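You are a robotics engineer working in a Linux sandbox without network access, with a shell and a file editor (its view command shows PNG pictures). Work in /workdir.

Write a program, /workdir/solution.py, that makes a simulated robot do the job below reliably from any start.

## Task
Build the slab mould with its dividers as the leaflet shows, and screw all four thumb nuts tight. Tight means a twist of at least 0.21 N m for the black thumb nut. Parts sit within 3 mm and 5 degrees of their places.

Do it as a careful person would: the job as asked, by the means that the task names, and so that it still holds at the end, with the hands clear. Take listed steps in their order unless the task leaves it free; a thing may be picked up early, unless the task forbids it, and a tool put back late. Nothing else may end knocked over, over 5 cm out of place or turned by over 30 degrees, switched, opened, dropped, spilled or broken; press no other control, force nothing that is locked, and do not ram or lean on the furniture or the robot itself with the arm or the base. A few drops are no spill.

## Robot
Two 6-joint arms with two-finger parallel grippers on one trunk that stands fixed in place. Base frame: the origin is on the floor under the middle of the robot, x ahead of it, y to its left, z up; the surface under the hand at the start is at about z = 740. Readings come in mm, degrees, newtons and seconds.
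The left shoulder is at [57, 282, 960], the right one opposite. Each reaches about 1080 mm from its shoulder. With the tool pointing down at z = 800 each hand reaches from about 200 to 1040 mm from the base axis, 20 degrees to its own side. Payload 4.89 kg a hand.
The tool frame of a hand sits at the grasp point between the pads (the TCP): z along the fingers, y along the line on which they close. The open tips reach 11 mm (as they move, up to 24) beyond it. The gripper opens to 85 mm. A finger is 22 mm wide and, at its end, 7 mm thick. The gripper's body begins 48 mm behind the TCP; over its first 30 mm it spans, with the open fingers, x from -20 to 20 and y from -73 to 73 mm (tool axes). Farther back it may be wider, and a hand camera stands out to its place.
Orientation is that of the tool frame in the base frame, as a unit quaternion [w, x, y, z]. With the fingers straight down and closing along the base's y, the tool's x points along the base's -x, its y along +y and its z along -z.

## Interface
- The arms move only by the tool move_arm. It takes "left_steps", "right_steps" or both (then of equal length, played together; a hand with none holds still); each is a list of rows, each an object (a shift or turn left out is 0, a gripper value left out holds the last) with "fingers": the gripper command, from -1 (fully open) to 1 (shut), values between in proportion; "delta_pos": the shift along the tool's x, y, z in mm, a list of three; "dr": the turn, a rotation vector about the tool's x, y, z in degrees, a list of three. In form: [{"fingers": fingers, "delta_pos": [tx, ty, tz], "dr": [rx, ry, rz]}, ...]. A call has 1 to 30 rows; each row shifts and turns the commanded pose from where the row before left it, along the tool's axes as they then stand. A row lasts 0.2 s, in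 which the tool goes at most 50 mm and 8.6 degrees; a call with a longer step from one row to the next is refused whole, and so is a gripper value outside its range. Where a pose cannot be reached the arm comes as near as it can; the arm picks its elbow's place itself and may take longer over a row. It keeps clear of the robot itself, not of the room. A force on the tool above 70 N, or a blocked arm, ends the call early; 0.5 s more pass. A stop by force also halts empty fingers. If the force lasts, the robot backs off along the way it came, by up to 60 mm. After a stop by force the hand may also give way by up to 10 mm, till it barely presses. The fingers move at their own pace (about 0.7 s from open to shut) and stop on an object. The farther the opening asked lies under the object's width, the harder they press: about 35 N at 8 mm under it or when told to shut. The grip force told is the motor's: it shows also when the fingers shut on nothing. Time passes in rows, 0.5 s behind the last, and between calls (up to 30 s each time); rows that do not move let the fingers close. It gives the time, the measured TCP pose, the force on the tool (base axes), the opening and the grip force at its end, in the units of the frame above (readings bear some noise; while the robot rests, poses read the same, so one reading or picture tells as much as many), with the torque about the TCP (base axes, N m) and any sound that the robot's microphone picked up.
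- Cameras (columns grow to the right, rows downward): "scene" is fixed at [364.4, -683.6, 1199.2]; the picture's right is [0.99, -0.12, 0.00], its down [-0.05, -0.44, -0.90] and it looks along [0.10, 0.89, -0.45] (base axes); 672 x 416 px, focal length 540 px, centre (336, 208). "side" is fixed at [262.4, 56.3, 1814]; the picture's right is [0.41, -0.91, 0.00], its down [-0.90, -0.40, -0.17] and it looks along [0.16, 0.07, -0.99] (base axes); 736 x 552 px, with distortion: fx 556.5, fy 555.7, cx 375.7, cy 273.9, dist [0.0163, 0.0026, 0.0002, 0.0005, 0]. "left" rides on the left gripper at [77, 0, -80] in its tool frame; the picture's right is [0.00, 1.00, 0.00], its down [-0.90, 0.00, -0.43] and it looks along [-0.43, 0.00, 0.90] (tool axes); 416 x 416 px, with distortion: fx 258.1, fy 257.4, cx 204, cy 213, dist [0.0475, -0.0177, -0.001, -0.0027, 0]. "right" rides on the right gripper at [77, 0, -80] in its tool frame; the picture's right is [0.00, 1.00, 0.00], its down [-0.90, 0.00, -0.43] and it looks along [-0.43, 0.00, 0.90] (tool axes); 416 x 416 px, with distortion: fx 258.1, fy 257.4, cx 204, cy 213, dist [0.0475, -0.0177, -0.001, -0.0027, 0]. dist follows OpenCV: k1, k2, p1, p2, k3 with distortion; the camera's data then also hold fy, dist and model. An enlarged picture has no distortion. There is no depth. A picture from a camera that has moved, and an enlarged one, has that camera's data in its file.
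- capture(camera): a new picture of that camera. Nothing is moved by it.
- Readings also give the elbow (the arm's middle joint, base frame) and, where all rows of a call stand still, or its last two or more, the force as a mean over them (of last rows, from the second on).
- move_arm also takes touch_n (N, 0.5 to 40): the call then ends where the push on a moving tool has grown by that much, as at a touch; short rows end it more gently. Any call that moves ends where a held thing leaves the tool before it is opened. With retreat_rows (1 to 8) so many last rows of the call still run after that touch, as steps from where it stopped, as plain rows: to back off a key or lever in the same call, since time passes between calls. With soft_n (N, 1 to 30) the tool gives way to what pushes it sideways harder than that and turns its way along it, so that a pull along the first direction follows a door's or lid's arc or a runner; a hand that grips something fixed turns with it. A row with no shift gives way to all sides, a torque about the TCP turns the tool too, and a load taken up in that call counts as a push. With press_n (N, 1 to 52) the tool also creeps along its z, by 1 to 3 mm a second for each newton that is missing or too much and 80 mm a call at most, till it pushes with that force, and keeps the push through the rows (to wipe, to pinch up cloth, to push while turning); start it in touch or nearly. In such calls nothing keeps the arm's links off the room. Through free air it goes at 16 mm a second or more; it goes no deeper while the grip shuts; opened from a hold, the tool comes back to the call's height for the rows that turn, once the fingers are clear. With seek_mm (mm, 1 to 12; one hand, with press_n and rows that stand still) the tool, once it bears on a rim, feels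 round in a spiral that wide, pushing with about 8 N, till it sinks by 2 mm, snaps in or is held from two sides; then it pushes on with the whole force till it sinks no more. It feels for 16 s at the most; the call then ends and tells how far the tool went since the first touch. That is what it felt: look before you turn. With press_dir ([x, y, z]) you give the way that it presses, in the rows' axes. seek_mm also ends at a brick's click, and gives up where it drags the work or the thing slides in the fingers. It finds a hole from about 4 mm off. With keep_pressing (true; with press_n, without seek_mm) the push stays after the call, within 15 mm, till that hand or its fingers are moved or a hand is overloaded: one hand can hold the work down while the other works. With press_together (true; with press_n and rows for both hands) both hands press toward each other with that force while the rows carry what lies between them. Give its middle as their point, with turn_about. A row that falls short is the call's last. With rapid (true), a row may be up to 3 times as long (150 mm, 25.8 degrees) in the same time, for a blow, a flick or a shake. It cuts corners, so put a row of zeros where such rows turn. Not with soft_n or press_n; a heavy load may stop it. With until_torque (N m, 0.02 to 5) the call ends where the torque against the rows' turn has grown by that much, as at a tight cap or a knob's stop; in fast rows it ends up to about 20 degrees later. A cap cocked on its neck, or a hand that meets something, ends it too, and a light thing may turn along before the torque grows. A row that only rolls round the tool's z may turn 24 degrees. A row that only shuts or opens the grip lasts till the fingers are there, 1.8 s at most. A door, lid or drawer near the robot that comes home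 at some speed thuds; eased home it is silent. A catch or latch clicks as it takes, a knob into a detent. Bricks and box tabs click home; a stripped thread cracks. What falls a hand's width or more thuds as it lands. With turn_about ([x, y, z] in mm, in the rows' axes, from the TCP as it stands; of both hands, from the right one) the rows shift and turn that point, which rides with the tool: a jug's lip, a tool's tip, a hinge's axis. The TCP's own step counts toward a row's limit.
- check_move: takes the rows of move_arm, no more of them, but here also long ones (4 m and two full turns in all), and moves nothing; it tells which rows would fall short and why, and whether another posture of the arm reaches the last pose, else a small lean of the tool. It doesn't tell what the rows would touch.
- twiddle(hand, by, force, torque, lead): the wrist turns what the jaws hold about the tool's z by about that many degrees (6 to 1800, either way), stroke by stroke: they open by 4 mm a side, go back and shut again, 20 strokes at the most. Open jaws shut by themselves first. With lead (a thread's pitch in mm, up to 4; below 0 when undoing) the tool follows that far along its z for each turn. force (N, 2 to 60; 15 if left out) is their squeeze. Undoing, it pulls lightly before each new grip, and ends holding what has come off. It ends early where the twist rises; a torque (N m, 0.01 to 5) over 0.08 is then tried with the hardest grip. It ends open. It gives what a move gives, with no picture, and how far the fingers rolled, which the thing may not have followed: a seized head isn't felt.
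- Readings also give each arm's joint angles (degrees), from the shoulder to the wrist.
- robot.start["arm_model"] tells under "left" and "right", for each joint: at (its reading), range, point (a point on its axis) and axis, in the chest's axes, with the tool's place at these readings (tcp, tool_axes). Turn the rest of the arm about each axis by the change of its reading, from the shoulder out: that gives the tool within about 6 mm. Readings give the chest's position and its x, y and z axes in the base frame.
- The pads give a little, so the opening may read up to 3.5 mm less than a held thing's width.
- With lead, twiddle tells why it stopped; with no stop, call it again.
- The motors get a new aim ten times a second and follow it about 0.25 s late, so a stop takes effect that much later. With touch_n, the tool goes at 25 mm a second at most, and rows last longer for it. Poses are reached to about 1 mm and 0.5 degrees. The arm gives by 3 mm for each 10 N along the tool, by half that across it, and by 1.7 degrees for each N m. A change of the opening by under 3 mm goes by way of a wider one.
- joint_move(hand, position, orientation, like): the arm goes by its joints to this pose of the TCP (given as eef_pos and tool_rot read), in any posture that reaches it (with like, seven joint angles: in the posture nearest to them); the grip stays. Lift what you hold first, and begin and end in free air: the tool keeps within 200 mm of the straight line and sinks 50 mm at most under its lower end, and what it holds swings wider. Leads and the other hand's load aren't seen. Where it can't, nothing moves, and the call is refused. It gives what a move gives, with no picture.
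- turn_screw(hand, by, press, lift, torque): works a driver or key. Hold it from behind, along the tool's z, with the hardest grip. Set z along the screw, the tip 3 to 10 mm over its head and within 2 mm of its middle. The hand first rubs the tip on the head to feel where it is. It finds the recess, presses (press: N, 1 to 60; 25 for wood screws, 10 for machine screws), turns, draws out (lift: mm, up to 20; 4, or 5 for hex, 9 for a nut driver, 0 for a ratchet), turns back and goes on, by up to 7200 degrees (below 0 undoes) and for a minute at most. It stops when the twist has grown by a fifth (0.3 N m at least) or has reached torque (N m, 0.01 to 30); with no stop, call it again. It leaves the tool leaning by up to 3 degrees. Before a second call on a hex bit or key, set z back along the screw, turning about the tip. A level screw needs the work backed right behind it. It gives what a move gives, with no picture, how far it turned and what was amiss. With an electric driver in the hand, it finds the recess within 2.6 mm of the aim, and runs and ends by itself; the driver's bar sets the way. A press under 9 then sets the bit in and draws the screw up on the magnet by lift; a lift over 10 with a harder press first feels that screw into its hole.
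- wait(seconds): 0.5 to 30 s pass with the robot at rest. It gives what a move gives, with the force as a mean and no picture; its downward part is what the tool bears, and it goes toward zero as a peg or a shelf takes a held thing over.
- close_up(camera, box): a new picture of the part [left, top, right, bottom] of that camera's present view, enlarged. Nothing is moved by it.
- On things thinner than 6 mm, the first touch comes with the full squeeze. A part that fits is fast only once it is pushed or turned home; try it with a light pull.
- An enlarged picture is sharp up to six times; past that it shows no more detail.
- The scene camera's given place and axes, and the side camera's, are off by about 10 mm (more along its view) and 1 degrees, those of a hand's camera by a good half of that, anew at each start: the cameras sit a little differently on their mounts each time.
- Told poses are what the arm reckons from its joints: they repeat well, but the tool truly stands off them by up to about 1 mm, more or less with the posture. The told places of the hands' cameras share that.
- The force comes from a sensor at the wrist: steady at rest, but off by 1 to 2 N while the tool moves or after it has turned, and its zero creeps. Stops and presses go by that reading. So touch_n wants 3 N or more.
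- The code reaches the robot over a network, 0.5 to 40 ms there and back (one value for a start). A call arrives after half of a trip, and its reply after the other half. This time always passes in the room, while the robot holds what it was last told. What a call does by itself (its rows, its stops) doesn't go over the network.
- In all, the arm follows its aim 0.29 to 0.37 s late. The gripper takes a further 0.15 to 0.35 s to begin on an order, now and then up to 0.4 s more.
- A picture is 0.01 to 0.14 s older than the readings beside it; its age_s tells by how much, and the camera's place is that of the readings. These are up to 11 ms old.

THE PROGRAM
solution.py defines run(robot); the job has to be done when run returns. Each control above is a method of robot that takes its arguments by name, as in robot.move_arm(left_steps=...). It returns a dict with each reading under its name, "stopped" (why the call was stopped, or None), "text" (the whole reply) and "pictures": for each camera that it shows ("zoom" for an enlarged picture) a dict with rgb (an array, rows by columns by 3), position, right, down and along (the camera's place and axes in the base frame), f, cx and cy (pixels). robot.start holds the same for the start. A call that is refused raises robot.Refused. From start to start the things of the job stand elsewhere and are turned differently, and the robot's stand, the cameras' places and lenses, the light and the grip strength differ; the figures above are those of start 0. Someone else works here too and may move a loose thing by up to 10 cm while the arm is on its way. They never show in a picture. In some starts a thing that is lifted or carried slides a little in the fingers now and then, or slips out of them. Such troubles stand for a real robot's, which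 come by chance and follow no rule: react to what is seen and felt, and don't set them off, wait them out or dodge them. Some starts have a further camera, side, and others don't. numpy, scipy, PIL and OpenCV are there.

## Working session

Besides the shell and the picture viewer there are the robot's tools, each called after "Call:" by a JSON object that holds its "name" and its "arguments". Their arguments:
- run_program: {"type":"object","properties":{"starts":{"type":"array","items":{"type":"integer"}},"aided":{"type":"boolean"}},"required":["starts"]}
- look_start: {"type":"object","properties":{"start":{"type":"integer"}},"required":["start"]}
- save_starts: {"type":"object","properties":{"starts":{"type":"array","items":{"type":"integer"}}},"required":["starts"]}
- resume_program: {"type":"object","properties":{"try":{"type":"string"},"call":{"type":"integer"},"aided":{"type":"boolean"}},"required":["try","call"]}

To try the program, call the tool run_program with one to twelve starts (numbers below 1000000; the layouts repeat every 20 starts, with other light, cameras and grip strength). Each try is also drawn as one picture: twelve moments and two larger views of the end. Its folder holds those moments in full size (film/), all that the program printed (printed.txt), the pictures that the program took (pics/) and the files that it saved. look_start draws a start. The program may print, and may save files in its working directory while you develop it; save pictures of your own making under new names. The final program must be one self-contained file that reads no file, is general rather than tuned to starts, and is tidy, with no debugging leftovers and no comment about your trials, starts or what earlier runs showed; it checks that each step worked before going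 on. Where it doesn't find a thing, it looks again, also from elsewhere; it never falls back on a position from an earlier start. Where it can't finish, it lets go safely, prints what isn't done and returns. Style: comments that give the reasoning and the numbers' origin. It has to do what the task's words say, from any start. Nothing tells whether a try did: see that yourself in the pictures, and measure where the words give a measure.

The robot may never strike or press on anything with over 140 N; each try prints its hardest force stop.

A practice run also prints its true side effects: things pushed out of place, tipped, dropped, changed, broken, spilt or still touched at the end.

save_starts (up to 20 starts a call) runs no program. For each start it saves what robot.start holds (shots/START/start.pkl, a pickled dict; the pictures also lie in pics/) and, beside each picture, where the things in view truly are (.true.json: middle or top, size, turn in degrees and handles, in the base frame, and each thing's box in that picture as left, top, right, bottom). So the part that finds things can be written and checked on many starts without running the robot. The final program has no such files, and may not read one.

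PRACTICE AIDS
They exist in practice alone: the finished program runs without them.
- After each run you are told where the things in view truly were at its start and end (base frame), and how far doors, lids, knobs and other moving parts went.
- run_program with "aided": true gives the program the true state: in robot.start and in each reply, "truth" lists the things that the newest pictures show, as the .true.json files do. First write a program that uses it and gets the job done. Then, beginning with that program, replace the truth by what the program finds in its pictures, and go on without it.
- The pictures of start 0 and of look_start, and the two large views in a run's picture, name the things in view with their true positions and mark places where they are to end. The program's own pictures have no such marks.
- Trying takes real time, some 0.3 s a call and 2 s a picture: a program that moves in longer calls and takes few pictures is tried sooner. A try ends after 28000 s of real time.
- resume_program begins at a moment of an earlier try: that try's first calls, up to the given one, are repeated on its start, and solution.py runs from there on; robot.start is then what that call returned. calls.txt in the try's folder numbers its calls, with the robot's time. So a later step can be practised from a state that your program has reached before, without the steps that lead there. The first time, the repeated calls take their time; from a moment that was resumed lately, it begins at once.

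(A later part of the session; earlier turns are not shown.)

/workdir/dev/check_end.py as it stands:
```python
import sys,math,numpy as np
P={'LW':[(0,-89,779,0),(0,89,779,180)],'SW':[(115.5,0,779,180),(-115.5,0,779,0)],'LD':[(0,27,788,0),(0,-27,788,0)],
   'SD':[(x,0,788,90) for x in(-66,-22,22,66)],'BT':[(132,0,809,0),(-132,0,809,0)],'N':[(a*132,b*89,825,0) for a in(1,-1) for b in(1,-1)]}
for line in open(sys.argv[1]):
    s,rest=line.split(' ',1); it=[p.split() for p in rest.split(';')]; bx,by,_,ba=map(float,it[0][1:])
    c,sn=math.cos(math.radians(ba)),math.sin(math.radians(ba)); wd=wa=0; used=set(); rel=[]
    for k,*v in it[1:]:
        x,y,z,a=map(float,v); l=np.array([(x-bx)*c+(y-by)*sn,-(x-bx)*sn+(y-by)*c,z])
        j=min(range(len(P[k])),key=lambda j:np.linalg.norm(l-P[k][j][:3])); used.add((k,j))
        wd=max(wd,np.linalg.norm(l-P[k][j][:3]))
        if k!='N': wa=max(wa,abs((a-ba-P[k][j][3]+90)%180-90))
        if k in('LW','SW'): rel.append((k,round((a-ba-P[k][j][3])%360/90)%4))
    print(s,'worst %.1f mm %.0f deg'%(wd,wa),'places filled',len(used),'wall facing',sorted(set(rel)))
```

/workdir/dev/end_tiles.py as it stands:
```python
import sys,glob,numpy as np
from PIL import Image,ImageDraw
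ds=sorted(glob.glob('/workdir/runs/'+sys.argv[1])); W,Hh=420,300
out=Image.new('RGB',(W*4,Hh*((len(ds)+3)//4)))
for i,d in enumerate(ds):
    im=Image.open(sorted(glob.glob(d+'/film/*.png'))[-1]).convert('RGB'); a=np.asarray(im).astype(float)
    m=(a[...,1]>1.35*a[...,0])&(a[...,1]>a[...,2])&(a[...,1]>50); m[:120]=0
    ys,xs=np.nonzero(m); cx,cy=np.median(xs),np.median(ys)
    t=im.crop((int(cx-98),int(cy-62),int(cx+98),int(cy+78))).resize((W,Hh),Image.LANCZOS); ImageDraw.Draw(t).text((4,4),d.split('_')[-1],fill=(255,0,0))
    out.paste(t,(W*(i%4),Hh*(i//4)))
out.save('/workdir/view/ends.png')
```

Call:
{"name": "run_program", "arguments": {"starts": [134,136,137,138,139,140,141,142,143,144,145,146]}}

```text
start 134: the program ran to its end; ended at 2799 s after 1175 calls; force stops 0; side effects: none; picture: runs/041_start134/film.png
truly, at the start (base frame, mm): mould base middle [476.0, 135.0, 782.0], turned 91.0 degrees; long mould wall middle [432.0, 565.0, 762.0], turned -12.0 degrees; short mould wall middle [350.0, 379.0, 762.0], turned -90.0 degrees; long divider middle [461.0, -248.0, 783.0], turned -11.0 degrees; dark batten middle [314.0, 174.0, 747.0], turned -3.0 degrees; long mould wall middle [397.0, 466.0, 762.0], turned 5.0 degrees; short mould wall middle [469.0, 332.0, 762.0], turned -84.0 degrees; long divider middle [455.0, -283.0, 783.0], turned -11.0 degrees; dark batten middle [261.0, 227.0, 747.0], turned -2.0 degrees; short divider middle [488.0, -106.0, 783.0], turned -11.0 degrees; short divider middle [481.0, -142.0, 783.0], turned -11.0 degrees; short divider middle [475.0, -177.0, 783.0], turned -11.0 degrees; short divider middle [468.0, -213.0, 783.0], turned -11.0 degrees; black thumb nut middle [276.0, -4.0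, 749.0], turned -154.0 degrees; black thumb nut middle [306.0, -167.0, 749.0], turned 83.0 degrees; black thumb nut middle [225.0, 89.0, 749.0], turned -19.0 degrees
truly, at the end (base frame, mm): mould base middle [475.0, 136.0, 782.0], turned 91.0 degrees; long mould wall middle [564.0, 137.0, 779.0], turned 91.0 degrees; short mould wall middle [474.0, 251.0, 779.0], turned -89.0 degrees; long divider middle [448.0, 136.0, 788.0], turned -90.0 degrees; dark batten middle [476.0, 4.0, 809.0], turned -89.0 degrees; long mould wall middle [386.0, 134.0, 779.0], turned -89.0 degrees; short mould wall middle [476.0, 20.0, 779.0], turned 91.0 degrees; long divider middle [502.0, 136.0, 788.0], turned -90.0 degrees; dark batten middle [473.0, 268.0, 809.0], turned 91.0 degrees; short divider middle [474.0, 202.0, 788.0], turned 1.0 degrees; short divider middle [474.0, 158.0, 788.0], turned 1.0 degrees; short divider middle [475.0, 114.0, 788.0], turned 1.0 degrees; short divider middle [476.0, 70.0, 788.0], turned 1.0 degrees; black thumb nut middle [384.0, 266.0, 825.0], turned -64.0 degrees; black thumb nut middle [387.0, 2.0, 825.0], turned 171.0 degrees; black thumb nut middle [562.0, 269.0, 825.0], turned 69.0 degrees
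The far long wall is in place.
The near long wall is in place.
The left short wall is in place.
The right short wall is in place.
The far long divider is in place.
The near long divider is in place.
The short divider 1 is in place.
The short divider 2 is in place.
The short divider 3 is in place.
The short divider 4 is in place.
Trying again: the batten is no longer where it was seen
The right batten is in place.
Trying again: the right arm cannot reach [ 697.  -36. 1072.]
The left batten is in place.
The far left thumb nut is in place.
The near left thumb nut is in place.
The far right thumb nut is in place.
The near right thumb nut is in place.
The mould is built and its four nuts are tight.

start 136: the program ran to its end; ended at 666 s after 427 calls; force stops 0; side effects: none; picture: runs/041_start136/film.png
truly, at the start (base frame, mm): mould base middle [556.0, 24.0, 782.0], turned -94.0 degrees; long mould wall middle [486.0, 414.0, 762.0], turned 178.0 degrees; short mould wall middle [573.0, 266.0, 762.0], turned -85.0 degrees; long divider middle [546.0, -354.0, 783.0], turned -7.0 degrees; dark batten middle [375.0, 18.0, 747.0], turned 0.0 degrees; long mould wall middle [458.0, 360.0, 762.0], turned 0.0 degrees; short mould wall middle [504.0, 215.0, 762.0], turned 98.0 degrees; long divider middle [542.0, -389.0, 783.0], turned -7.0 degrees; dark batten middle [302.0, 123.0, 747.0], turned -7.0 degrees; short divider middle [565.0, -211.0, 783.0], turned -7.0 degrees; short divider middle [560.0, -247.0, 783.0], turned -7.0 degrees; short divider middle [556.0, -282.0, 783.0], turned -7.0 degrees; short divider middle [551.0, -318.0, 783.0], turned -7.0 degrees; black thumb nut middle [277.0, -30.0, 749.0], turned 155.0 degrees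; black thumb nut middle [296.0, -175.0, 749.0], turned 99.0 degrees; black thumb nut middle [408.0, -166.0, 749.0], turned 74.0 degrees
truly, at the end (base frame, mm): mould base middle [556.0, 24.0, 782.0], turned -95.0 degrees; long mould wall middle [486.0, 414.0, 762.0], turned 178.0 degrees; short mould wall middle [573.0, 266.0, 762.0], turned -85.0 degrees; long divider middle [546.0, -354.0, 783.0], turned -7.0 degrees; dark batten middle [375.0, 18.0, 747.0], turned 0.0 degrees; long mould wall middle [645.0, 17.0, 779.0], turned 86.0 degrees; short mould wall middle [504.0, 215.0, 762.0], turned 98.0 degrees; long divider middle [542.0, -389.0, 783.0], turned -7.0 degrees; dark batten middle [302.0, 123.0, 747.0], turned -7.0 degrees; short divider middle [565.0, -211.0, 783.0], turned -7.0 degrees; short divider middle [560.0, -247.0, 783.0], turned -7.0 degrees; short divider middle [556.0, -282.0, 783.0], turned -7.0 degrees; short divider middle [551.0, -318.0, 783.0], turned -7.0 degrees; black thumb nut middle [277.0, -30.0, 749.0], turned 155.0 degrees; black thumb nut middle [296.0, -175.0, 749.0], turned 99.0 degrees; black thumb nut middle [408.0, -166.0, 749.0], turned 74.0 degrees
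The far long wall is in place.
Trying again: no loose long wall is to be seen
Trying again: no loose long wall is to be seen
Trying again: no loose long wall is to be seen
Trying again: no loose long wall is to be seen
Trying again: no loose long wall is to be seen
Trying again: no loose long wall is to be seen
Trying again: no loose long wall is to be seen
Trying again: no loose long wall is to be seen
Trying again: no loose long wall is to be seen
Stopped: no long wall went in at 9 attempts
Not done: near long wall, right short wall, left short wall, far long divider, near long divider, short divider 1, short divider 2, short divider 3, short divider 4, right batten, left batten, far left thumb nut, near left thumb nut, far right thumb nut, near right thumb nut

start 137: the program ran to its end; ended at 2446 s after 1084 calls; force stops 0; side effects: none; picture: runs/041_start137/film.png
truly, at the start (base frame, mm): mould base middle [510.0, 138.0, 782.0], turned -93.0 degrees; long mould wall middle [414.0, 603.0, 762.0], turned 130.0 degrees; short mould wall middle [439.0, 387.0, 762.0], turned -86.0 degrees; long divider middle [490.0, -253.0, 783.0], turned -4.0 degrees; dark batten middle [336.0, 236.0, 747.0], turned 3.0 degrees; long mould wall middle [392.0, 457.0, 762.0], turned -1.0 degrees; short mould wall middle [455.0, 324.0, 762.0], turned -93.0 degrees; long divider middle [488.0, -289.0, 783.0], turned -4.0 degrees; dark batten middle [264.0, 281.0, 747.0], turned 6.0 degrees; short divider middle [500.0, -110.0, 783.0], turned -4.0 degrees; short divider middle [498.0, -146.0, 783.0], turned -4.0 degrees; short divider middle [495.0, -182.0, 783.0], turned -4.0 degrees; short divider middle [493.0, -218.0, 783.0], turned -4.0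 degrees; black thumb nut middle [304.0, -159.0, 749.0], turned 19.0 degrees; black thumb nut middle [311.0, 54.0, 749.0], turned 7.0 degrees; black thumb nut middle [240.0, -21.0, 749.0], turned -74.0 degrees
truly, at the end (base frame, mm): mould base middle [508.0, 138.0, 782.0], turned -92.0 degrees; long mould wall middle [597.0, 135.0, 779.0], turned 88.0 degrees; short mould wall middle [513.0, 253.0, 779.0], turned -92.0 degrees; long divider middle [481.0, 139.0, 788.0], turned 88.0 degrees; dark batten middle [514.0, 269.0, 809.0], turned 88.0 degrees; long mould wall middle [419.0, 142.0, 779.0], turned -93.0 degrees; short mould wall middle [503.0, 23.0, 779.0], turned 88.0 degrees; long divider middle [535.0, 137.0, 788.0], turned 88.0 degrees; dark batten middle [503.0, 6.0, 809.0], turned 88.0 degrees; short divider middle [510.0, 203.0, 788.0], turned -2.0 degrees; short divider middle [509.0, 160.0, 788.0], turned -2.0 degrees; short divider middle [507.0, 116.0, 788.0], turned -2.0 degrees; short divider middle [505.0, 71.0, 788.0], turned -2.0 degrees; black thumb nut middle [414.0, 10.0, 825.0], turned 96.0 degrees; black thumb nut middle [602.0, 266.0, 825.0], turned 92.0 degrees; black thumb nut middle [424.0, 273.0, 825.0], turned 5.0 degrees
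The far long wall is in place.
The near long wall is in place.
The left short wall is in place.
The right short wall is in place.
The far long divider is in place.
The near long divider is in place.
The short divider 1 is in place.
The short divider 2 is in place.
The short divider 3 is in place.
The short divider 4 is in place.
The right batten is in place.
The left batten is in place.
The far left thumb nut is in place.
The near left thumb nut is in place.
The far right thumb nut is in place.
The near right thumb nut is in place.
The mould is built and its four nuts are tight.

start 138: the program ran to its end; ended at 2502 s after 1122 calls; force stops 0; side effects: none; picture: runs/041_start138/film.png
truly, at the start (base frame, mm): mould base middle [481.0, 147.0, 782.0], turned -85.0 degrees; long mould wall middle [496.0, 499.0, 762.0], turned -4.0 degrees; short mould wall middle [313.0, 360.0, 762.0], turned 94.0 degrees; long divider middle [419.0, -203.0, 783.0], turned -14.0 degrees; dark batten middle [311.0, 207.0, 747.0], turned 0.0 degrees; long mould wall middle [512.0, 609.0, 762.0], turned -5.0 degrees; short mould wall middle [544.0, 369.0, 762.0], turned -80.0 degrees; long divider middle [411.0, -238.0, 783.0], turned -14.0 degrees; dark batten middle [264.0, 207.0, 747.0], turned 1.0 degrees; short divider middle [455.0, -64.0, 783.0], turned -14.0 degrees; short divider middle [446.0, -99.0, 783.0], turned -14.0 degrees; short divider middle [437.0, -134.0, 783.0], turned -14.0 degrees; short divider middle [428.0, -168.0, 783.0], turned -14.0 degrees; black thumb nut middle [270.0, 34.0, 749.0], turned 149.0 degrees; black thumb nut middle [291.0, -129.0, 749.0], turned -76.0 degrees; black thumb nut middle [216.0, 139.0, 749.0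], turned 92.0 degrees
truly, at the end (base frame, mm): mould base middle [479.0, 148.0, 782.0], turned -85.0 degrees; long mould wall middle [389.0, 140.0, 779.0], turned -85.0 degrees; short mould wall middle [488.0, 33.0, 779.0], turned 95.0 degrees; long divider middle [451.0, 145.0, 788.0], turned -85.0 degrees; dark batten middle [466.0, 280.0, 809.0], turned -85.0 degrees; long mould wall middle [567.0, 157.0, 779.0], turned 95.0 degrees; short mould wall middle [468.0, 264.0, 779.0], turned -84.0 degrees; long divider middle [505.0, 150.0, 788.0], turned -85.0 degrees; dark batten middle [491.0, 18.0, 809.0], turned 95.0 degrees; short divider middle [472.0, 213.0, 788.0], turned 5.0 degrees; short divider middle [476.0, 170.0, 788.0], turned 5.0 degrees; short divider middle [480.0, 126.0, 788.0], turned 5.0 degrees; short divider middle [484.0, 82.0, 788.0], turned 5.0 degrees; black thumb nut middle [378.0, 272.0, 825.0], turned -118.0 degrees; black thumb nut middle [402.0, 9.0, 825.0], turned 3.0 degrees; black thumb nut middle [555.0, 288.0, 825.0], turned 178.0 degrees
The far long wall is in place.
The near long wall is in place.
The right short wall is in place.
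The left short wall is in place.
The far long divider is in place.
The near long divider is in place.
The short divider 1 is in place.
The short divider 2 is in place.
The short divider 3 is in place.
The short divider 4 is in place.
The right batten is in place.
Trying again: the batten is no longer where it was seen
The left batten is in place.
The far left thumb nut is in place.
The near left thumb nut is in place.
The far right thumb nut is in place.
The near right thumb nut is in place.
The mould is built and its four nuts are tight.

start 139: the program ran to its end; ended at 1921 s after 1142 calls; force stops 0; side effects: none; picture: runs/041_start139/film.png
truly, at the start (base frame, mm): mould base middle [497.0, -2.0, 782.0], turned 82.0 degrees; long mould wall middle [481.0, 417.0, 762.0], turned -23.0 degrees; short mould wall middle [390.0, 252.0, 762.0], turned -98.0 degrees; long divider middle [451.0, -396.0, 783.0], turned -30.0 degrees; dark batten middle [327.0, 40.0, 747.0], turned 1.0 degrees; long mould wall middle [449.0, 305.0, 762.0], turned -2.0 degrees; short mould wall middle [449.0, 187.0, 762.0], turned -87.0 degrees; long divider middle [433.0, -427.0, 783.0], turned -30.0 degrees; dark batten middle [277.0, 76.0, 747.0], turned -177.0 degrees; short divider middle [524.0, -271.0, 783.0], turned -30.0 degrees; short divider middle [506.0, -302.0, 783.0], turned -30.0 degrees; short divider middle [488.0, -334.0, 783.0], turned -30.0 degrees; short divider middle [470.0, -365.0, 783.0], turned -30.0 degrees; black thumb nut middle [221.0, 219.0, 749.0], turned -140.0 degrees; black thumb nut middle [342.0, -153.0, 749.0], turned 170.0 degrees; black thumb nut middle [298.0, -222.0, 749.0], turned 125.0 degrees
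truly, at the end (base frame, mm): mould base middle [497.0, -2.0, 782.0], turned 82.0 degrees; long mould wall middle [585.0, -15.0, 779.0], turned 82.0 degrees; short mould wall middle [513.0, 112.0, 779.0], turned -98.0 degrees; long divider middle [470.0, 2.0, 788.0], turned 82.0 degrees; dark batten middle [320.0, 40.0, 754.0], turned -115.0 degrees; long mould wall middle [409.0, 11.0, 779.0], turned -98.0 degrees; short mould wall middle [480.0, -116.0, 779.0], turned 82.0 degrees; long divider middle [524.0, -6.0, 788.0], turned 82.0 degrees; dark batten middle [477.0, -133.0, 809.0], turned -98.0 degrees; short divider middle [507.0, 63.0, 788.0], turned -8.0 degrees; short divider middle [500.0, 19.0, 788.0], turned -8.0 degrees; short divider middle [494.0, -24.0, 788.0], turned -9.0 degrees; short divider middle [487.0, -67.0, 788.0], turned -9.0 degrees; black thumb nut middle [221.0, 219.0, 749.0], turned -140.0 degrees; black thumb nut middle [342.0, -153.0, 749.0], turned 170.0 degrees; black thumb nut middle [298.0, -222.0, 749.0], turned 125.0 degrees
The far long wall is in place.
The near long wall is in place.
The left short wall is in place.
The right short wall is in place.
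The far long divider is in place.
The near long divider is in place.
The short divider 1 is in place.
The short divider 2 is in place.
The short divider 3 is in place.
The short divider 4 is in place.
The right batten is in place.
Trying again: the batten has slipped out of the fingers
Trying again: no loose batten is to be seen
Trying again: no loose batten is to be seen
Trying again: no loose batten is to be seen
Trying again: no loose batten is to be seen
Trying again: no loose batten is to be seen
Trying again: no loose batten is to be seen
Trying again: no loose batten is to be seen
Trying again: no loose batten is to be seen
Stopped: no batten went in at 9 attempts
Not done: left batten, far left thumb nut, near left thumb nut, far right thumb nut, near right thumb nut

start 140: the program ran to its end; ended at 2452 s after 1051 calls; force stops 0; side effects: none; picture: runs/041_start140/film.png
truly, at the start (base frame, mm): mould base middle [525.0, 164.0, 782.0], turned -91.0 degrees; long mould wall middle [553.0, 572.0, 762.0], turned 15.0 degrees; short mould wall middle [438.0, 408.0, 762.0], turned -94.0 degrees; long divider middle [478.0, -209.0, 783.0], turned 0.0 degrees; dark batten middle [355.0, 190.0, 747.0], turned 1.0 degrees; long mould wall middle [437.0, 464.0, 762.0], turned 0.0 degrees; short mould wall middle [477.0, 352.0, 762.0], turned 96.0 degrees; long divider middle [478.0, -245.0, 783.0], turned 0.0 degrees; dark batten middle [295.0, 257.0, 747.0], turned 179.0 degrees; short divider middle [478.0, -65.0, 783.0], turned 0.0 degrees; short divider middle [478.0, -101.0, 783.0], turned 0.0 degrees; short divider middle [478.0, -137.0, 783.0], turned 0.0 degrees; short divider middle [478.0, -173.0, 783.0], turned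 0.0 degrees; black thumb nut middle [640.0, -114.0, 749.0], turned -38.0 degrees; black thumb nut middle [306.0, 79.0, 749.0], turned -176.0 degrees; black thumb nut middle [337.0, -116.0, 749.0], turned -6.0 degrees
truly, at the end (base frame, mm): mould base middle [524.0, 164.0, 782.0], turned -91.0 degrees; long mould wall middle [614.0, 161.0, 779.0], turned 89.0 degrees; short mould wall middle [527.0, 279.0, 779.0], turned -91.0 degrees; long divider middle [497.0, 164.0, 788.0], turned 89.0 degrees; dark batten middle [527.0, 295.0, 809.0], turned 89.0 degrees; long mould wall middle [435.0, 165.0, 779.0], turned -91.0 degrees; short mould wall middle [522.0, 48.0, 779.0], turned 89.0 degrees; long divider middle [551.0, 163.0, 788.0], turned 89.0 degrees; dark batten middle [522.0, 31.0, 809.0], turned 89.0 degrees; short divider middle [525.0, 230.0, 788.0], turned -1.0 degrees; short divider middle [525.0, 186.0, 788.0], turned -1.0 degrees; short divider middle [523.0, 142.0, 788.0], turned -1.0 degrees; short divider middle [523.0, 97.0, 788.0], turned -1.0 degrees; black thumb nut middle [610.0, 30.0, 825.0], turned 44.0 degrees; black thumb nut middle [616.0, 294.0, 825.0], turned -91.0 degrees; black thumb nut middle [433.0, 34.0, 825.0], turned 78.0 degrees
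The far long wall is in place.
The near long wall is in place.
The left short wall is in place.
The right short wall is in place.
The far long divider is in place.
The near long divider is in place.
The short divider 1 is in place.
The short divider 2 is in place.
The short divider 3 is in place.
The short divider 4 is in place.
The right batten is in place.
The left batten is in place.
The far left thumb nut is in place.
The near left thumb nut is in place.
The far right thumb nut is in place.
The near right thumb nut is in place.
The mould is built and its four nuts are tight.

start 141: the program ran to its end; ended at 2449 s after 1036 calls; force stops 0; side effects: none; picture: runs/041_start141/film.png
truly, at the start (base frame, mm): mould base middle [614.0, 119.0, 782.0], turned 94.0 degrees; long mould wall middle [512.0, 518.0, 762.0], turned 0.0 degrees; short mould wall middle [455.0, 421.0, 762.0], turned 99.0 degrees; long divider middle [528.0, -249.0, 783.0], turned 6.0 degrees; dark batten middle [421.0, 232.0, 747.0], turned 179.0 degrees; long mould wall middle [504.0, 617.0, 762.0], turned -166.0 degrees; short mould wall middle [566.0, 354.0, 762.0], turned -102.0 degrees; long divider middle [531.0, -285.0, 783.0], turned 6.0 degrees; dark batten middle [364.0, 222.0, 747.0], turned 4.0 degrees; short divider middle [513.0, -106.0, 783.0], turned 6.0 degrees; short divider middle [516.0, -141.0, 783.0], turned 6.0 degrees; short divider middle [520.0, -177.0, 783.0], turned 6.0 degrees; short divider middle [524.0, -213.0, 783.0], turned 6.0 degrees; black thumb nut middle [706.0, -93.0, 749.0], turned 48.0 degrees; black thumb nut middle [363.0, -163.0, 749.0], turned 146.0 degrees; black thumb nut middle [437.0, -38.0, 749.0], turned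 21.0 degrees
truly, at the end (base frame, mm): mould base middle [613.0, 120.0, 782.0], turned 94.0 degrees; long mould wall middle [524.0, 114.0, 779.0], turned -86.0 degrees; short mould wall middle [620.0, 4.0, 779.0], turned 94.0 degrees; long divider middle [586.0, 118.0, 788.0], turned -87.0 degrees; dark batten middle [605.0, 251.0, 809.0], turned 94.0 degrees; long mould wall middle [702.0, 125.0, 779.0], turned 94.0 degrees; short mould wall middle [606.0, 235.0, 779.0], turned -86.0 degrees; long divider middle [640.0, 121.0, 788.0], turned -87.0 degrees; dark batten middle [622.0, -12.0, 809.0], turned 94.0 degrees; short divider middle [609.0, 186.0, 788.0], turned 4.0 degrees; short divider middle [611.0, 142.0, 788.0], turned 4.0 degrees; short divider middle [614.0, 98.0, 788.0], turned 4.0 degrees; short divider middle [617.0, 53.0, 788.0], turned 4.0 degrees; black thumb nut middle [710.0, -6.0, 825.0], turned 131.0 degrees; black thumb nut middle [533.0, -18.0, 825.0], turned -131.0 degrees; black thumb nut middle [515.0, 246.0, 825.0], turned 104.0 degrees
The far long wall is in place.
The near long wall is in place.
The right short wall is in place.
The left short wall is in place.
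The far long divider is in place.
The near long divider is in place.
The short divider 1 is in place.
The short divider 2 is in place.
The short divider 3 is in place.
The short divider 4 is in place.
The right batten is in place.
The left batten is in place.
The far left thumb nut is in place.
The near left thumb nut is in place.
The far right thumb nut is in place.
The near right thumb nut is in place.
The mould is built and its four nuts are tight.

start 142: the program ran to its end; ended at 2497 s after 1050 calls; force stops 0; side effects: none; picture: runs/041_start142/film.png
truly, at the start (base frame, mm): mould base middle [633.0, 91.0, 782.0], turned -99.0 degrees; long mould wall middle [697.0, 396.0, 762.0], turned 179.0 degrees; short mould wall middle [612.0, 304.0, 762.0], turned -86.0 degrees; long divider middle [648.0, -265.0, 783.0], turned -7.0 degrees; dark batten middle [469.0, 195.0, 747.0], turned -4.0 degrees; long mould wall middle [712.0, 520.0, 762.0], turned -9.0 degrees; short mould wall middle [465.0, 449.0, 762.0], turned 160.0 degrees; long divider middle [644.0, -301.0, 783.0], turned -7.0 degrees; dark batten middle [411.0, 236.0, 747.0], turned 179.0 degrees; short divider middle [665.0, -122.0, 783.0], turned -7.0 degrees; short divider middle [661.0, -158.0, 783.0], turned -7.0 degrees; short divider middle [657.0, -194.0, 783.0], turned -7.0 degrees; short divider middle [653.0, -229.0, 783.0], turned -7.0 degrees; black thumb nut middle [450.0, -150.0, 749.0], turned 72.0 degrees; black thumb nut middle [426.0, -88.0, 749.0], turned -149.0 degrees; black thumb nut middle [428.0, -7.0, 749.0], turned 115.0 degrees
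truly, at the end (base frame, mm): mould base middle [632.0, 91.0, 782.0], turned -99.0 degrees; long mould wall middle [544.0, 105.0, 779.0], turned -99.0 degrees; short mould wall middle [650.0, 205.0, 779.0], turned -99.0 degrees; long divider middle [605.0, 95.0, 788.0], turned 81.0 degrees; dark batten middle [652.0, 221.0, 809.0], turned -99.0 degrees; long mould wall middle [720.0, 77.0, 779.0], turned 81.0 degrees; short mould wall middle [614.0, -24.0, 779.0], turned 81.0 degrees; long divider middle [659.0, 87.0, 788.0], turned 81.0 degrees; dark batten middle [612.0, -40.0, 809.0], turned 81.0 degrees; short divider middle [642.0, 156.0, 788.0], turned -9.0 degrees; short divider middle [635.0, 112.0, 788.0], turned -9.0 degrees; short divider middle [629.0, 69.0, 788.0], turned -9.0 degrees; short divider middle [622.0, 25.0, 788.0], turned -9.0 degrees; black thumb nut middle [700.0, -53.0, 825.0], turned 163.0 degrees; black thumb nut middle [565.0, 235.0, 825.0], turned -59.0 degrees; black thumb nut middle [740.0, 207.0, 825.0], turned -155.0 degrees
The far long wall is in place.
The near long wall is in place.
The right short wall is in place.
The left short wall is in place.
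The far long divider is in place.
The near long divider is in place.
The short divider 1 is in place.
The short divider 2 is in place.
The short divider 3 is in place.
The short divider 4 is in place.
The right batten is in place.
The left batten is in place.
The far left thumb nut is in place.
The near left thumb nut is in place.
The far right thumb nut is in place.
The near right thumb nut is in place.
The mould is built and its four nuts are tight.

start 143: the program ran to its end; ended at 2483 s after 1098 calls; force stops 0; side effects: none; picture: runs/041_start143/film.png
truly, at the start (base frame, mm): mould base middle [533.0, 97.0, 782.0], turned -80.0 degrees; long mould wall middle [534.0, 489.0, 762.0], turned 14.0 degrees; short mould wall middle [543.0, 348.0, 762.0], turned 79.0 degrees; long divider middle [532.0, -270.0, 783.0], turned -3.0 degrees; dark batten middle [374.0, 157.0, 747.0], turned 0.0 degrees; long mould wall middle [487.0, 411.0, 762.0], turned -3.0 degrees; short mould wall middle [488.0, 290.0, 762.0], turned -90.0 degrees; long divider middle [530.0, -306.0, 783.0], turned -3.0 degrees; dark batten middle [306.0, 173.0, 747.0], turned 8.0 degrees; short divider middle [540.0, -127.0, 783.0], turned -3.0 degrees; short divider middle [538.0, -163.0, 783.0], turned -3.0 degrees; short divider middle [536.0, -199.0, 783.0], turned -3.0 degrees; short divider middle [534.0, -235.0, 783.0], turned -3.0 degrees; black thumb nut middle [329.0, -87.0, 749.0], turned -138.0 degrees; black thumb nut middle [337.0, -342.0, 749.0], turned 107.0 degrees; black thumb nut middle [384.0, -173.0, 749.0], turned 52.0 degrees
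truly, at the end (base frame, mm): mould base middle [531.0, 98.0, 782.0], turned -80.0 degrees; long mould wall middle [619.0, 114.0, 779.0], turned 101.0 degrees; short mould wall middle [553.0, -16.0, 779.0], turned 101.0 degrees; long divider middle [505.0, 93.0, 788.0], turned -80.0 degrees; dark batten middle [507.0, 227.0, 809.0], turned -80.0 degrees; long mould wall middle [444.0, 81.0, 779.0], turned -79.0 degrees; short mould wall middle [511.0, 211.0, 779.0], turned -79.0 degrees; long divider middle [558.0, 103.0, 788.0], turned -80.0 degrees; dark batten middle [556.0, -33.0, 809.0], turned 101.0 degrees; short divider middle [519.0, 163.0, 788.0], turned 11.0 degrees; short divider middle [527.0, 119.0, 788.0], turned 10.0 degrees; short divider middle [535.0, 76.0, 788.0], turned 11.0 degrees; short divider middle [543.0, 33.0, 788.0], turned 11.0 degrees; black thumb nut middle [420.0, 211.0, 825.0], turned -58.0 degrees; black thumb nut middle [468.0, -48.0, 825.0], turned -175.0 degrees; black thumb nut middle [643.0, -16.0, 825.0], turned 135.0 degrees
The far long wall is in place.
The near long wall is in place.
The right short wall is in place.
The left short wall is in place.
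The far long divider is in place.
The near long divider is in place.
The short divider 1 is in place.
The short divider 2 is in place.
The short divider 3 is in place.
The short divider 4 is in place.
Trying again: the batten is no longer where it was seen
The right batten is in place.
The left batten is in place.
The far left thumb nut is in place.
The near left thumb nut is in place.
The far right thumb nut is in place.
The near right thumb nut is in place.
The mould is built and its four nuts are tight.

start 144: the program ran to its end; ended at 2389 s after 1069 calls; force stops 0; side effects: none; picture: runs/041_start144/film.png
truly, at the start (base frame, mm): mould base middle [596.0, 69.0, 782.0], turned -93.0 degrees; long mould wall middle [556.0, 412.0, 762.0], turned -2.0 degrees; short mould wall middle [559.0, 304.0, 762.0], turned -99.0 degrees; long divider middle [515.0, -261.0, 783.0], turned 2.0 degrees; dark batten middle [436.0, 120.0, 747.0], turned 6.0 degrees; long mould wall middle [567.0, 356.0, 762.0], turned -2.0 degrees; short mould wall middle [517.0, 253.0, 762.0], turned -90.0 degrees; long divider middle [516.0, -297.0, 783.0], turned 2.0 degrees; dark batten middle [342.0, 181.0, 747.0], turned -7.0 degrees; short divider middle [511.0, -117.0, 783.0], turned 2.0 degrees; short divider middle [512.0, -153.0, 783.0], turned 2.0 degrees; short divider middle [513.0, -189.0, 783.0], turned 2.0 degrees; short divider middle [514.0, -225.0, 783.0], turned 2.0 degrees; black thumb nut middle [362.0, 31.0, 749.0], turned -92.0 degrees; black thumb nut middle [382.0, -57.0, 749.0], turned -88.0 degrees; black thumb nut middle [413.0, 301.0, 749.0], turned -150.0 degrees
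truly, at the end (base frame, mm): mould base middle [593.0, 69.0, 782.0], turned -93.0 degrees; long mould wall middle [682.0, 65.0, 779.0], turned 87.0 degrees; short mould wall middle [600.0, 185.0, 779.0], turned -93.0 degrees; long divider middle [566.0, 71.0, 788.0], turned 87.0 degrees; dark batten middle [601.0, 201.0, 809.0], turned 87.0 degrees; long mould wall middle [504.0, 74.0, 779.0], turned -93.0 degrees; short mould wall middle [587.0, -46.0, 779.0], turned 87.0 degrees; long divider middle [620.0, 68.0, 788.0], turned 87.0 degrees; dark batten middle [586.0, -62.0, 809.0], turned -93.0 degrees; short divider middle [597.0, 135.0, 788.0], turned -3.0 degrees; short divider middle [595.0, 92.0, 788.0], turned -3.0 degrees; short divider middle [592.0, 47.0, 788.0], turned -3.0 degrees; short divider middle [589.0, 4.0, 788.0], turned -3.0 degrees; black thumb nut middle [511.0, 206.0, 825.0], turned -65.0 degrees; black thumb nut middle [676.0, -67.0, 825.0], turned -5.0 degrees; black thumb nut middle [689.0, 197.0, 825.0], turned -65.0 degrees
The far long wall is in place.
The near long wall is in place.
The left short wall is in place.
The right short wall is in place.
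The far long divider is in place.
The near long divider is in place.
The short divider 1 is in place.
The short divider 2 is in place.
The short divider 3 is in place.
The short divider 4 is in place.
The right batten is in place.
The left batten is in place.
The far left thumb nut is in place.
The near left thumb nut is in place.
The far right thumb nut is in place.
The near right thumb nut is in place.
The mould is built and its four nuts are tight.

start 145: the program ran to its end; ended at 2549 s after 1095 calls; force stops 0; side effects: none; picture: runs/041_start145/film.png
truly, at the start (base frame, mm): mould base middle [597.0, 137.0, 782.0], turned -96.0 degrees; long mould wall middle [568.0, 576.0, 762.0], turned -24.0 degrees; short mould wall middle [545.0, 393.0, 762.0], turned -95.0 degrees; long divider middle [526.0, -226.0, 783.0], turned 4.0 degrees; dark batten middle [438.0, 161.0, 747.0], turned 0.0 degrees; long mould wall middle [517.0, 450.0, 762.0], turned 4.0 degrees; short mould wall middle [580.0, 329.0, 762.0], turned -83.0 degrees; long divider middle [529.0, -262.0, 783.0], turned 4.0 degrees; dark batten middle [373.0, 155.0, 747.0], turned -175.0 degrees; short divider middle [516.0, -82.0, 783.0], turned 4.0 degrees; short divider middle [518.0, -118.0, 783.0], turned 4.0 degrees; short divider middle [521.0, -154.0, 783.0], turned 4.0 degrees; short divider middle [524.0, -190.0, 783.0], turned 4.0 degrees; black thumb nut middle [422.0, -7.0, 749.0], turned -180.0 degrees; black thumb nut middle [706.0, -61.0, 749.0], turned 163.0 degrees; black thumb nut middle [366.0, -193.0, 749.0], turned -54.0 degrees
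truly, at the end (base frame, mm): mould base middle [596.0, 137.0, 782.0], turned -96.0 degrees; long mould wall middle [684.0, 126.0, 779.0], turned 84.0 degrees; short mould wall middle [608.0, 251.0, 779.0], turned -96.0 degrees; long divider middle [569.0, 140.0, 788.0], turned 84.0 degrees; dark batten middle [581.0, 5.0, 809.0], turned -96.0 degrees; long mould wall middle [507.0, 146.0, 779.0], turned -96.0 degrees; short mould wall middle [584.0, 21.0, 779.0], turned 84.0 degrees; long divider middle [622.0, 134.0, 788.0], turned 84.0 degrees; dark batten middle [610.0, 267.0, 809.0], turned -96.0 degrees; short divider middle [602.0, 203.0, 788.0], turned -6.0 degrees; short divider middle [598.0, 158.0, 788.0], turned -6.0 degrees; short divider middle [593.0, 114.0, 788.0], turned -6.0 degrees; short divider middle [589.0, 71.0, 788.0], turned -6.0 degrees; black thumb nut middle [699.0, 258.0, 825.0], turned -90.0 degrees; black thumb nut middle [670.0, -4.0, 825.0], turned -116.0 degrees; black thumb nut middle [493.0, 15.0, 825.0], turned 28.0 degrees
The far long wall is in place.
The near long wall is in place.
The left short wall is in place.
The right short wall is in place.
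The far long divider is in place.
The near long divider is in place.
The short divider 1 is in place.
The short divider 2 is in place.
The short divider 3 is in place.
The short divider 4 is in place.
Trying again: the batten is no longer where it was seen
The right batten is in place.
The left batten is in place.
The far left thumb nut is in place.
The near left thumb nut is in place.
The far right thumb nut is in place.
The near right thumb nut is in place.
The mould is built and its four nuts are tight.

start 146: the program ran to its end; ended at 2478 s after 1081 calls; force stops 0; side effects: none; picture: runs/041_start146/film.png
truly, at the start (base frame, mm): mould base middle [535.0, 30.0, 782.0], turned -97.0 degrees; long mould wall middle [431.0, 459.0, 762.0], turned 17.0 degrees; short mould wall middle [550.0, 311.0, 762.0], turned -79.0 degrees; long divider middle [536.0, -331.0, 783.0], turned -9.0 degrees; dark batten middle [358.0, 213.0, 747.0], turned -9.0 degrees; long mould wall middle [599.0, 370.0, 762.0], turned -1.0 degrees; short mould wall middle [562.0, 226.0, 762.0], turned -88.0 degrees; long divider middle [531.0, -367.0, 783.0], turned -9.0 degrees; dark batten middle [286.0, 86.0, 747.0], turned -3.0 degrees; short divider middle [558.0, -189.0, 783.0], turned -9.0 degrees; short divider middle [553.0, -224.0, 783.0], turned -9.0 degrees; short divider middle [547.0, -260.0, 783.0], turned -9.0 degrees; short divider middle [542.0, -296.0, 783.0], turned -9.0 degrees; black thumb nut middle [357.0, -84.0, 749.0], turned -84.0 degrees; black thumb nut middle [408.0, -263.0, 749.0], turned 122.0 degrees; black thumb nut middle [428.0, 247.0, 749.0], turned -41.0 degrees
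truly, at the end (base frame, mm): mould base middle [533.0, 31.0, 782.0], turned -96.0 degrees; long mould wall middle [622.0, 21.0, 779.0], turned 84.0 degrees; short mould wall middle [546.0, 146.0, 779.0], turned -96.0 degrees; long divider middle [506.0, 34.0, 788.0], turned 84.0 degrees; dark batten middle [518.0, -100.0, 809.0], turned -96.0 degrees; long mould wall middle [445.0, 40.0, 779.0], turned -97.0 degrees; short mould wall middle [520.0, -84.0, 779.0], turned 84.0 degrees; long divider middle [560.0, 28.0, 788.0], turned 84.0 degrees; dark batten middle [548.0, 162.0, 809.0], turned -96.0 degrees; short divider middle [540.0, 97.0, 788.0], turned -7.0 degrees; short divider middle [535.0, 53.0, 788.0], turned -7.0 degrees; short divider middle [531.0, 9.0, 788.0], turned -7.0 degrees; short divider middle [526.0, -35.0, 788.0], turned -7.0 degrees; black thumb nut middle [460.0, 172.0, 825.0], turned 2.0 degrees; black thumb nut middle [430.0, -90.0, 825.0], turned -141.0 degrees; black thumb nut middle [637.0, 152.0, 825.0], turned 39.0 degrees
The far long wall is in place.
The near long wall is in place.
The left short wall is in place.
The right short wall is in place.
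The far long divider is in place.
The near long divider is in place.
The short divider 1 is in place.
The short divider 2 is in place.
The short divider 3 is in place.
The short divider 4 is in place.
The right batten is in place.
The left batten is in place.
The far left thumb nut is in place.
The near left thumb nut is in place.
The far right thumb nut is in place.
The near right thumb nut is in place.
The mould is built and its four nuts are tight.
```

```bash
cd /workdir; md5sum solution.py solution_041.py.bak
cat > dev/ends/041.txt <<'E'
134 B 475 136 782 91; LW 564 137 779 91; SW 474 251 779 -89; LD 448 136 788 -90; BT 476 4 809 -89; LW 386 134 779 -89; SW 476 20 779 91; LD 502 136 788 -90; BT 473 268 809 91; SD 474 202 788 1; SD 474 158 788 1; SD 475 114 788 1; SD 476 70 788 1; N 384 266 825 0; N 387 2 825 0; N 562 269 825 0
137 B 508 138 782 -92; LW 597 135 779 88; SW 513 253 779 -92; LD 481 139 788 88; BT 514 269 809 88; LW 419 142 779 -93; SW 503 23 779 88; LD 535 137 788 88; BT 503 6 809 88; SD 510 203 788 -2; SD 509 160 788 -2; SD 507 116 788 -2; SD 505 71 788 -2; N 414 10 825 0; N 602 266 825 0; N 424 273 825 0
138 B 479 148 782 -85; LW 389 140 779 -85; SW 488 33 779 95; LD 451 145 788 -85; BT 466 280 809 -85; LW 567 157 779 95; SW 468 264 779 -84; LD 505 150 788 -85; BT 491 18 809 95; SD 472 213 788 5; SD 476 170 788 5; SD 480 126 788 5; SD 484 82 788 5; N 378 272 825 0; N 402 9 825 0; N 555 288 825 0
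140 B 524 164 782 -91; LW 614 161 779 89; SW 527 279 779 -91; LD 497 164 788 89; BT 527 295 809 89; LW 435 165 779 -91; SW 522 48 779 89; LD 551 163 788 89; BT 522 31 809 89; SD 525 230 788 -1; SD 525 186 788 -1; SD 523 142 788 -1; SD 523 97 788 -1; N 610 30 825 0; N 616 294 825 0; N 433 34 825 0
141 B 613 120 782 94; LW 524 114 779 -86; SW 620 4 779 94; LD 586 118 788 -87; BT 605 251 809 94; LW 702 125 779 94; SW 606 235 779 -86; LD 640 121 788 -87; BT 622 -12 809 94; SD 609 186 788 4; SD 611 142 788 4; SD 614 98 788 4; SD 617 53 788 4; N 710 -6 825 0; N 533 -18 825 0; N 515 246 825 0
142 B 632 91 782 -99; LW 544 105 779 -99; SW 650 205 779 -99; LD 605 95 788 81; BT 652 221 809 -99; LW 720 77 779 81; SW 614 -24 779 81; LD 659 87 788 81; BT 612 -40 809 81; SD 642 156 788 -9; SD 635 112 788 -9; SD 629 69 788 -9; SD 622 25 788 -9; N 700 -53 825 0; N 565 235 825 0; N 740 207 825 0
143 B 531 98 782 -80; LW 619 114 779 101; SW 553 -16 779 101; LD 505 93 788 -80; BT 507 227 809 -80; LW 444 81 779 -79; SW 511 211 779 -79; LD 558 103 788 -80; BT 556 -33 809 101; SD 519 163 788 11; SD 527 119 788 10; SD 535 76 788 11; SD 543 33 788 11; N 420 211 825 0; N 468 -48 825 0; N 643 -16 825 0
144 B 593 69 782 -93; LW 682 65 779 87; SW 600 185 779 -93; LD 566 71 788 87; BT 601 201 809 87; LW 504 74 779 -93; SW 587 -46 779 87; LD 620 68 788 87; BT 586 -62 809 -93; SD 597 135 788 -3; SD 595 92 788 -3; SD 592 47 788 -3; SD 589 4 788 -3; N 511 206 825 0; N 676 -67 825 0; N 689 197 825 0
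145 B 596 137 782 -96; LW 684 126 779 84; SW 608 251 779 -96; LD 569 140 788 84; BT 581 5 809 -96; LW 507 146 779 -96; SW 584 21 779 84; LD 622 134 788 84; BT 610 267 809 -96; SD 602 203 788 -6; SD 598 158 788 -6; SD 593 114 788 -6; SD 589 71 788 -6; N 699 258 825 0; N 670 -4 825 0; N 493 15 825 0
146 B 533 31 782 -96; LW 622 21 779 84; SW 546 146 779 -96; LD 506 34 788 84; BT 518 -100 809 -96; LW 445 40 779 -97; SW 520 -84 779 84; LD 560 28 788 84; BT 548 162 809 -96; SD 540 97 788 -7; SD 535 53 788 -7; SD 531 9 788 -7; SD 526 -35 788 -7; N 460 172 825 0; N 430 -90 825 0; N 637 152 825 0
E
python3 dev/check_end.py dev/ends/041.txt; python3 dev/end_tiles.py '041*'; ls runs/041_start136/pics | grep png | sort -n | tail -n 50 | tr '\n' ' '; echo; ls runs/041_start139/pics | grep png | sort -n | tail -n 24 | tr '\n' ' '
```

```text
0bdf56ca61c6edd416ace1bd3b528131  solution.py
0bdf56ca61c6edd416ace1bd3b528131  solution_041.py.bak
134 worst 1.4 mm 1 deg places filled 15 wall facing [('LW', 0), ('SW', 0)]
137 worst 1.7 mm 1 deg places filled 15 wall facing [('LW', 0), ('SW', 0)]
138 worst 1.6 mm 1 deg places filled 15 wall facing [('LW', 0), ('SW', 0)]
140 worst 1.8 mm 0 deg places filled 15 wall facing [('LW', 0), ('SW', 0)]
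141 worst 1.4 mm 1 deg places filled 15 wall facing [('LW', 0), ('SW', 0)]
142 worst 0.9 mm 0 deg places filled 15 wall facing [('LW', 0), ('SW', 0)]
143 worst 2.3 mm 1 deg places filled 15 wall facing [('LW', 0), ('SW', 0)]
144 worst 1.3 mm 0 deg places filled 15 wall facing [('LW', 0), ('SW', 0)]
145 worst 1.8 mm 0 deg places filled 15 wall facing [('LW', 0), ('SW', 0)]
146 worst 2.0 mm 1 deg places filled 15 wall facing [('LW', 0), ('SW', 0)]
361_zoom.png 366_zoom.png 367_zoom.png 368_zoom.png 370_zoom.png 372_zoom.png 374_zoom.png 376_zoom.png 380_zoom.png 382_zoom.png 384_zoom.png 386_zoom.png 390_zoom.png 391_zoom.png 392_zoom.png 395_zoom.png 397_zoom.png 399_zoom.png 401_zoom.png 405_zoom.png 407_zoom.png 409_zoom.png 411_zoom.png 416_zoom.png 417_zoom.png 418_zoom.png 420_zoom.png 422_zoom.png 424_zoom.png 426_zoom.png 430_zoom.png 432_zoom.png 434_zoom.png 436_zoom.png 440_zoom.png 443_zoom.png 444_zoom.png 445_zoom.png 448_zoom.png 450_zoom.png 452_zoom.png 454_zoom.png 458_zoom.png 460_zoom.png 462_zoom.png 464_zoom.png 469_zoom.png 472_zoom.png 473_zoom.png 474_zoom.png 
1157_zoom.png 1159_zoom.png 1161_zoom.png 1163_zoom.png 1168_zoom.png 1169_zoom.png 1170_zoom.png 1177_zoom.png 1178_zoom.png 1179_zoom.png 1181_zoom.png 1183_zoom.png 1185_zoom.png 1187_zoom.png 1190_zoom.png 1192_zoom.png 1194_zoom.png 1196_zoom.png 1201_zoom.png 1202_zoom.png 1203_zoom.png 1207_zoom.png 1208_zoom.png 1209_zoom.png 
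```

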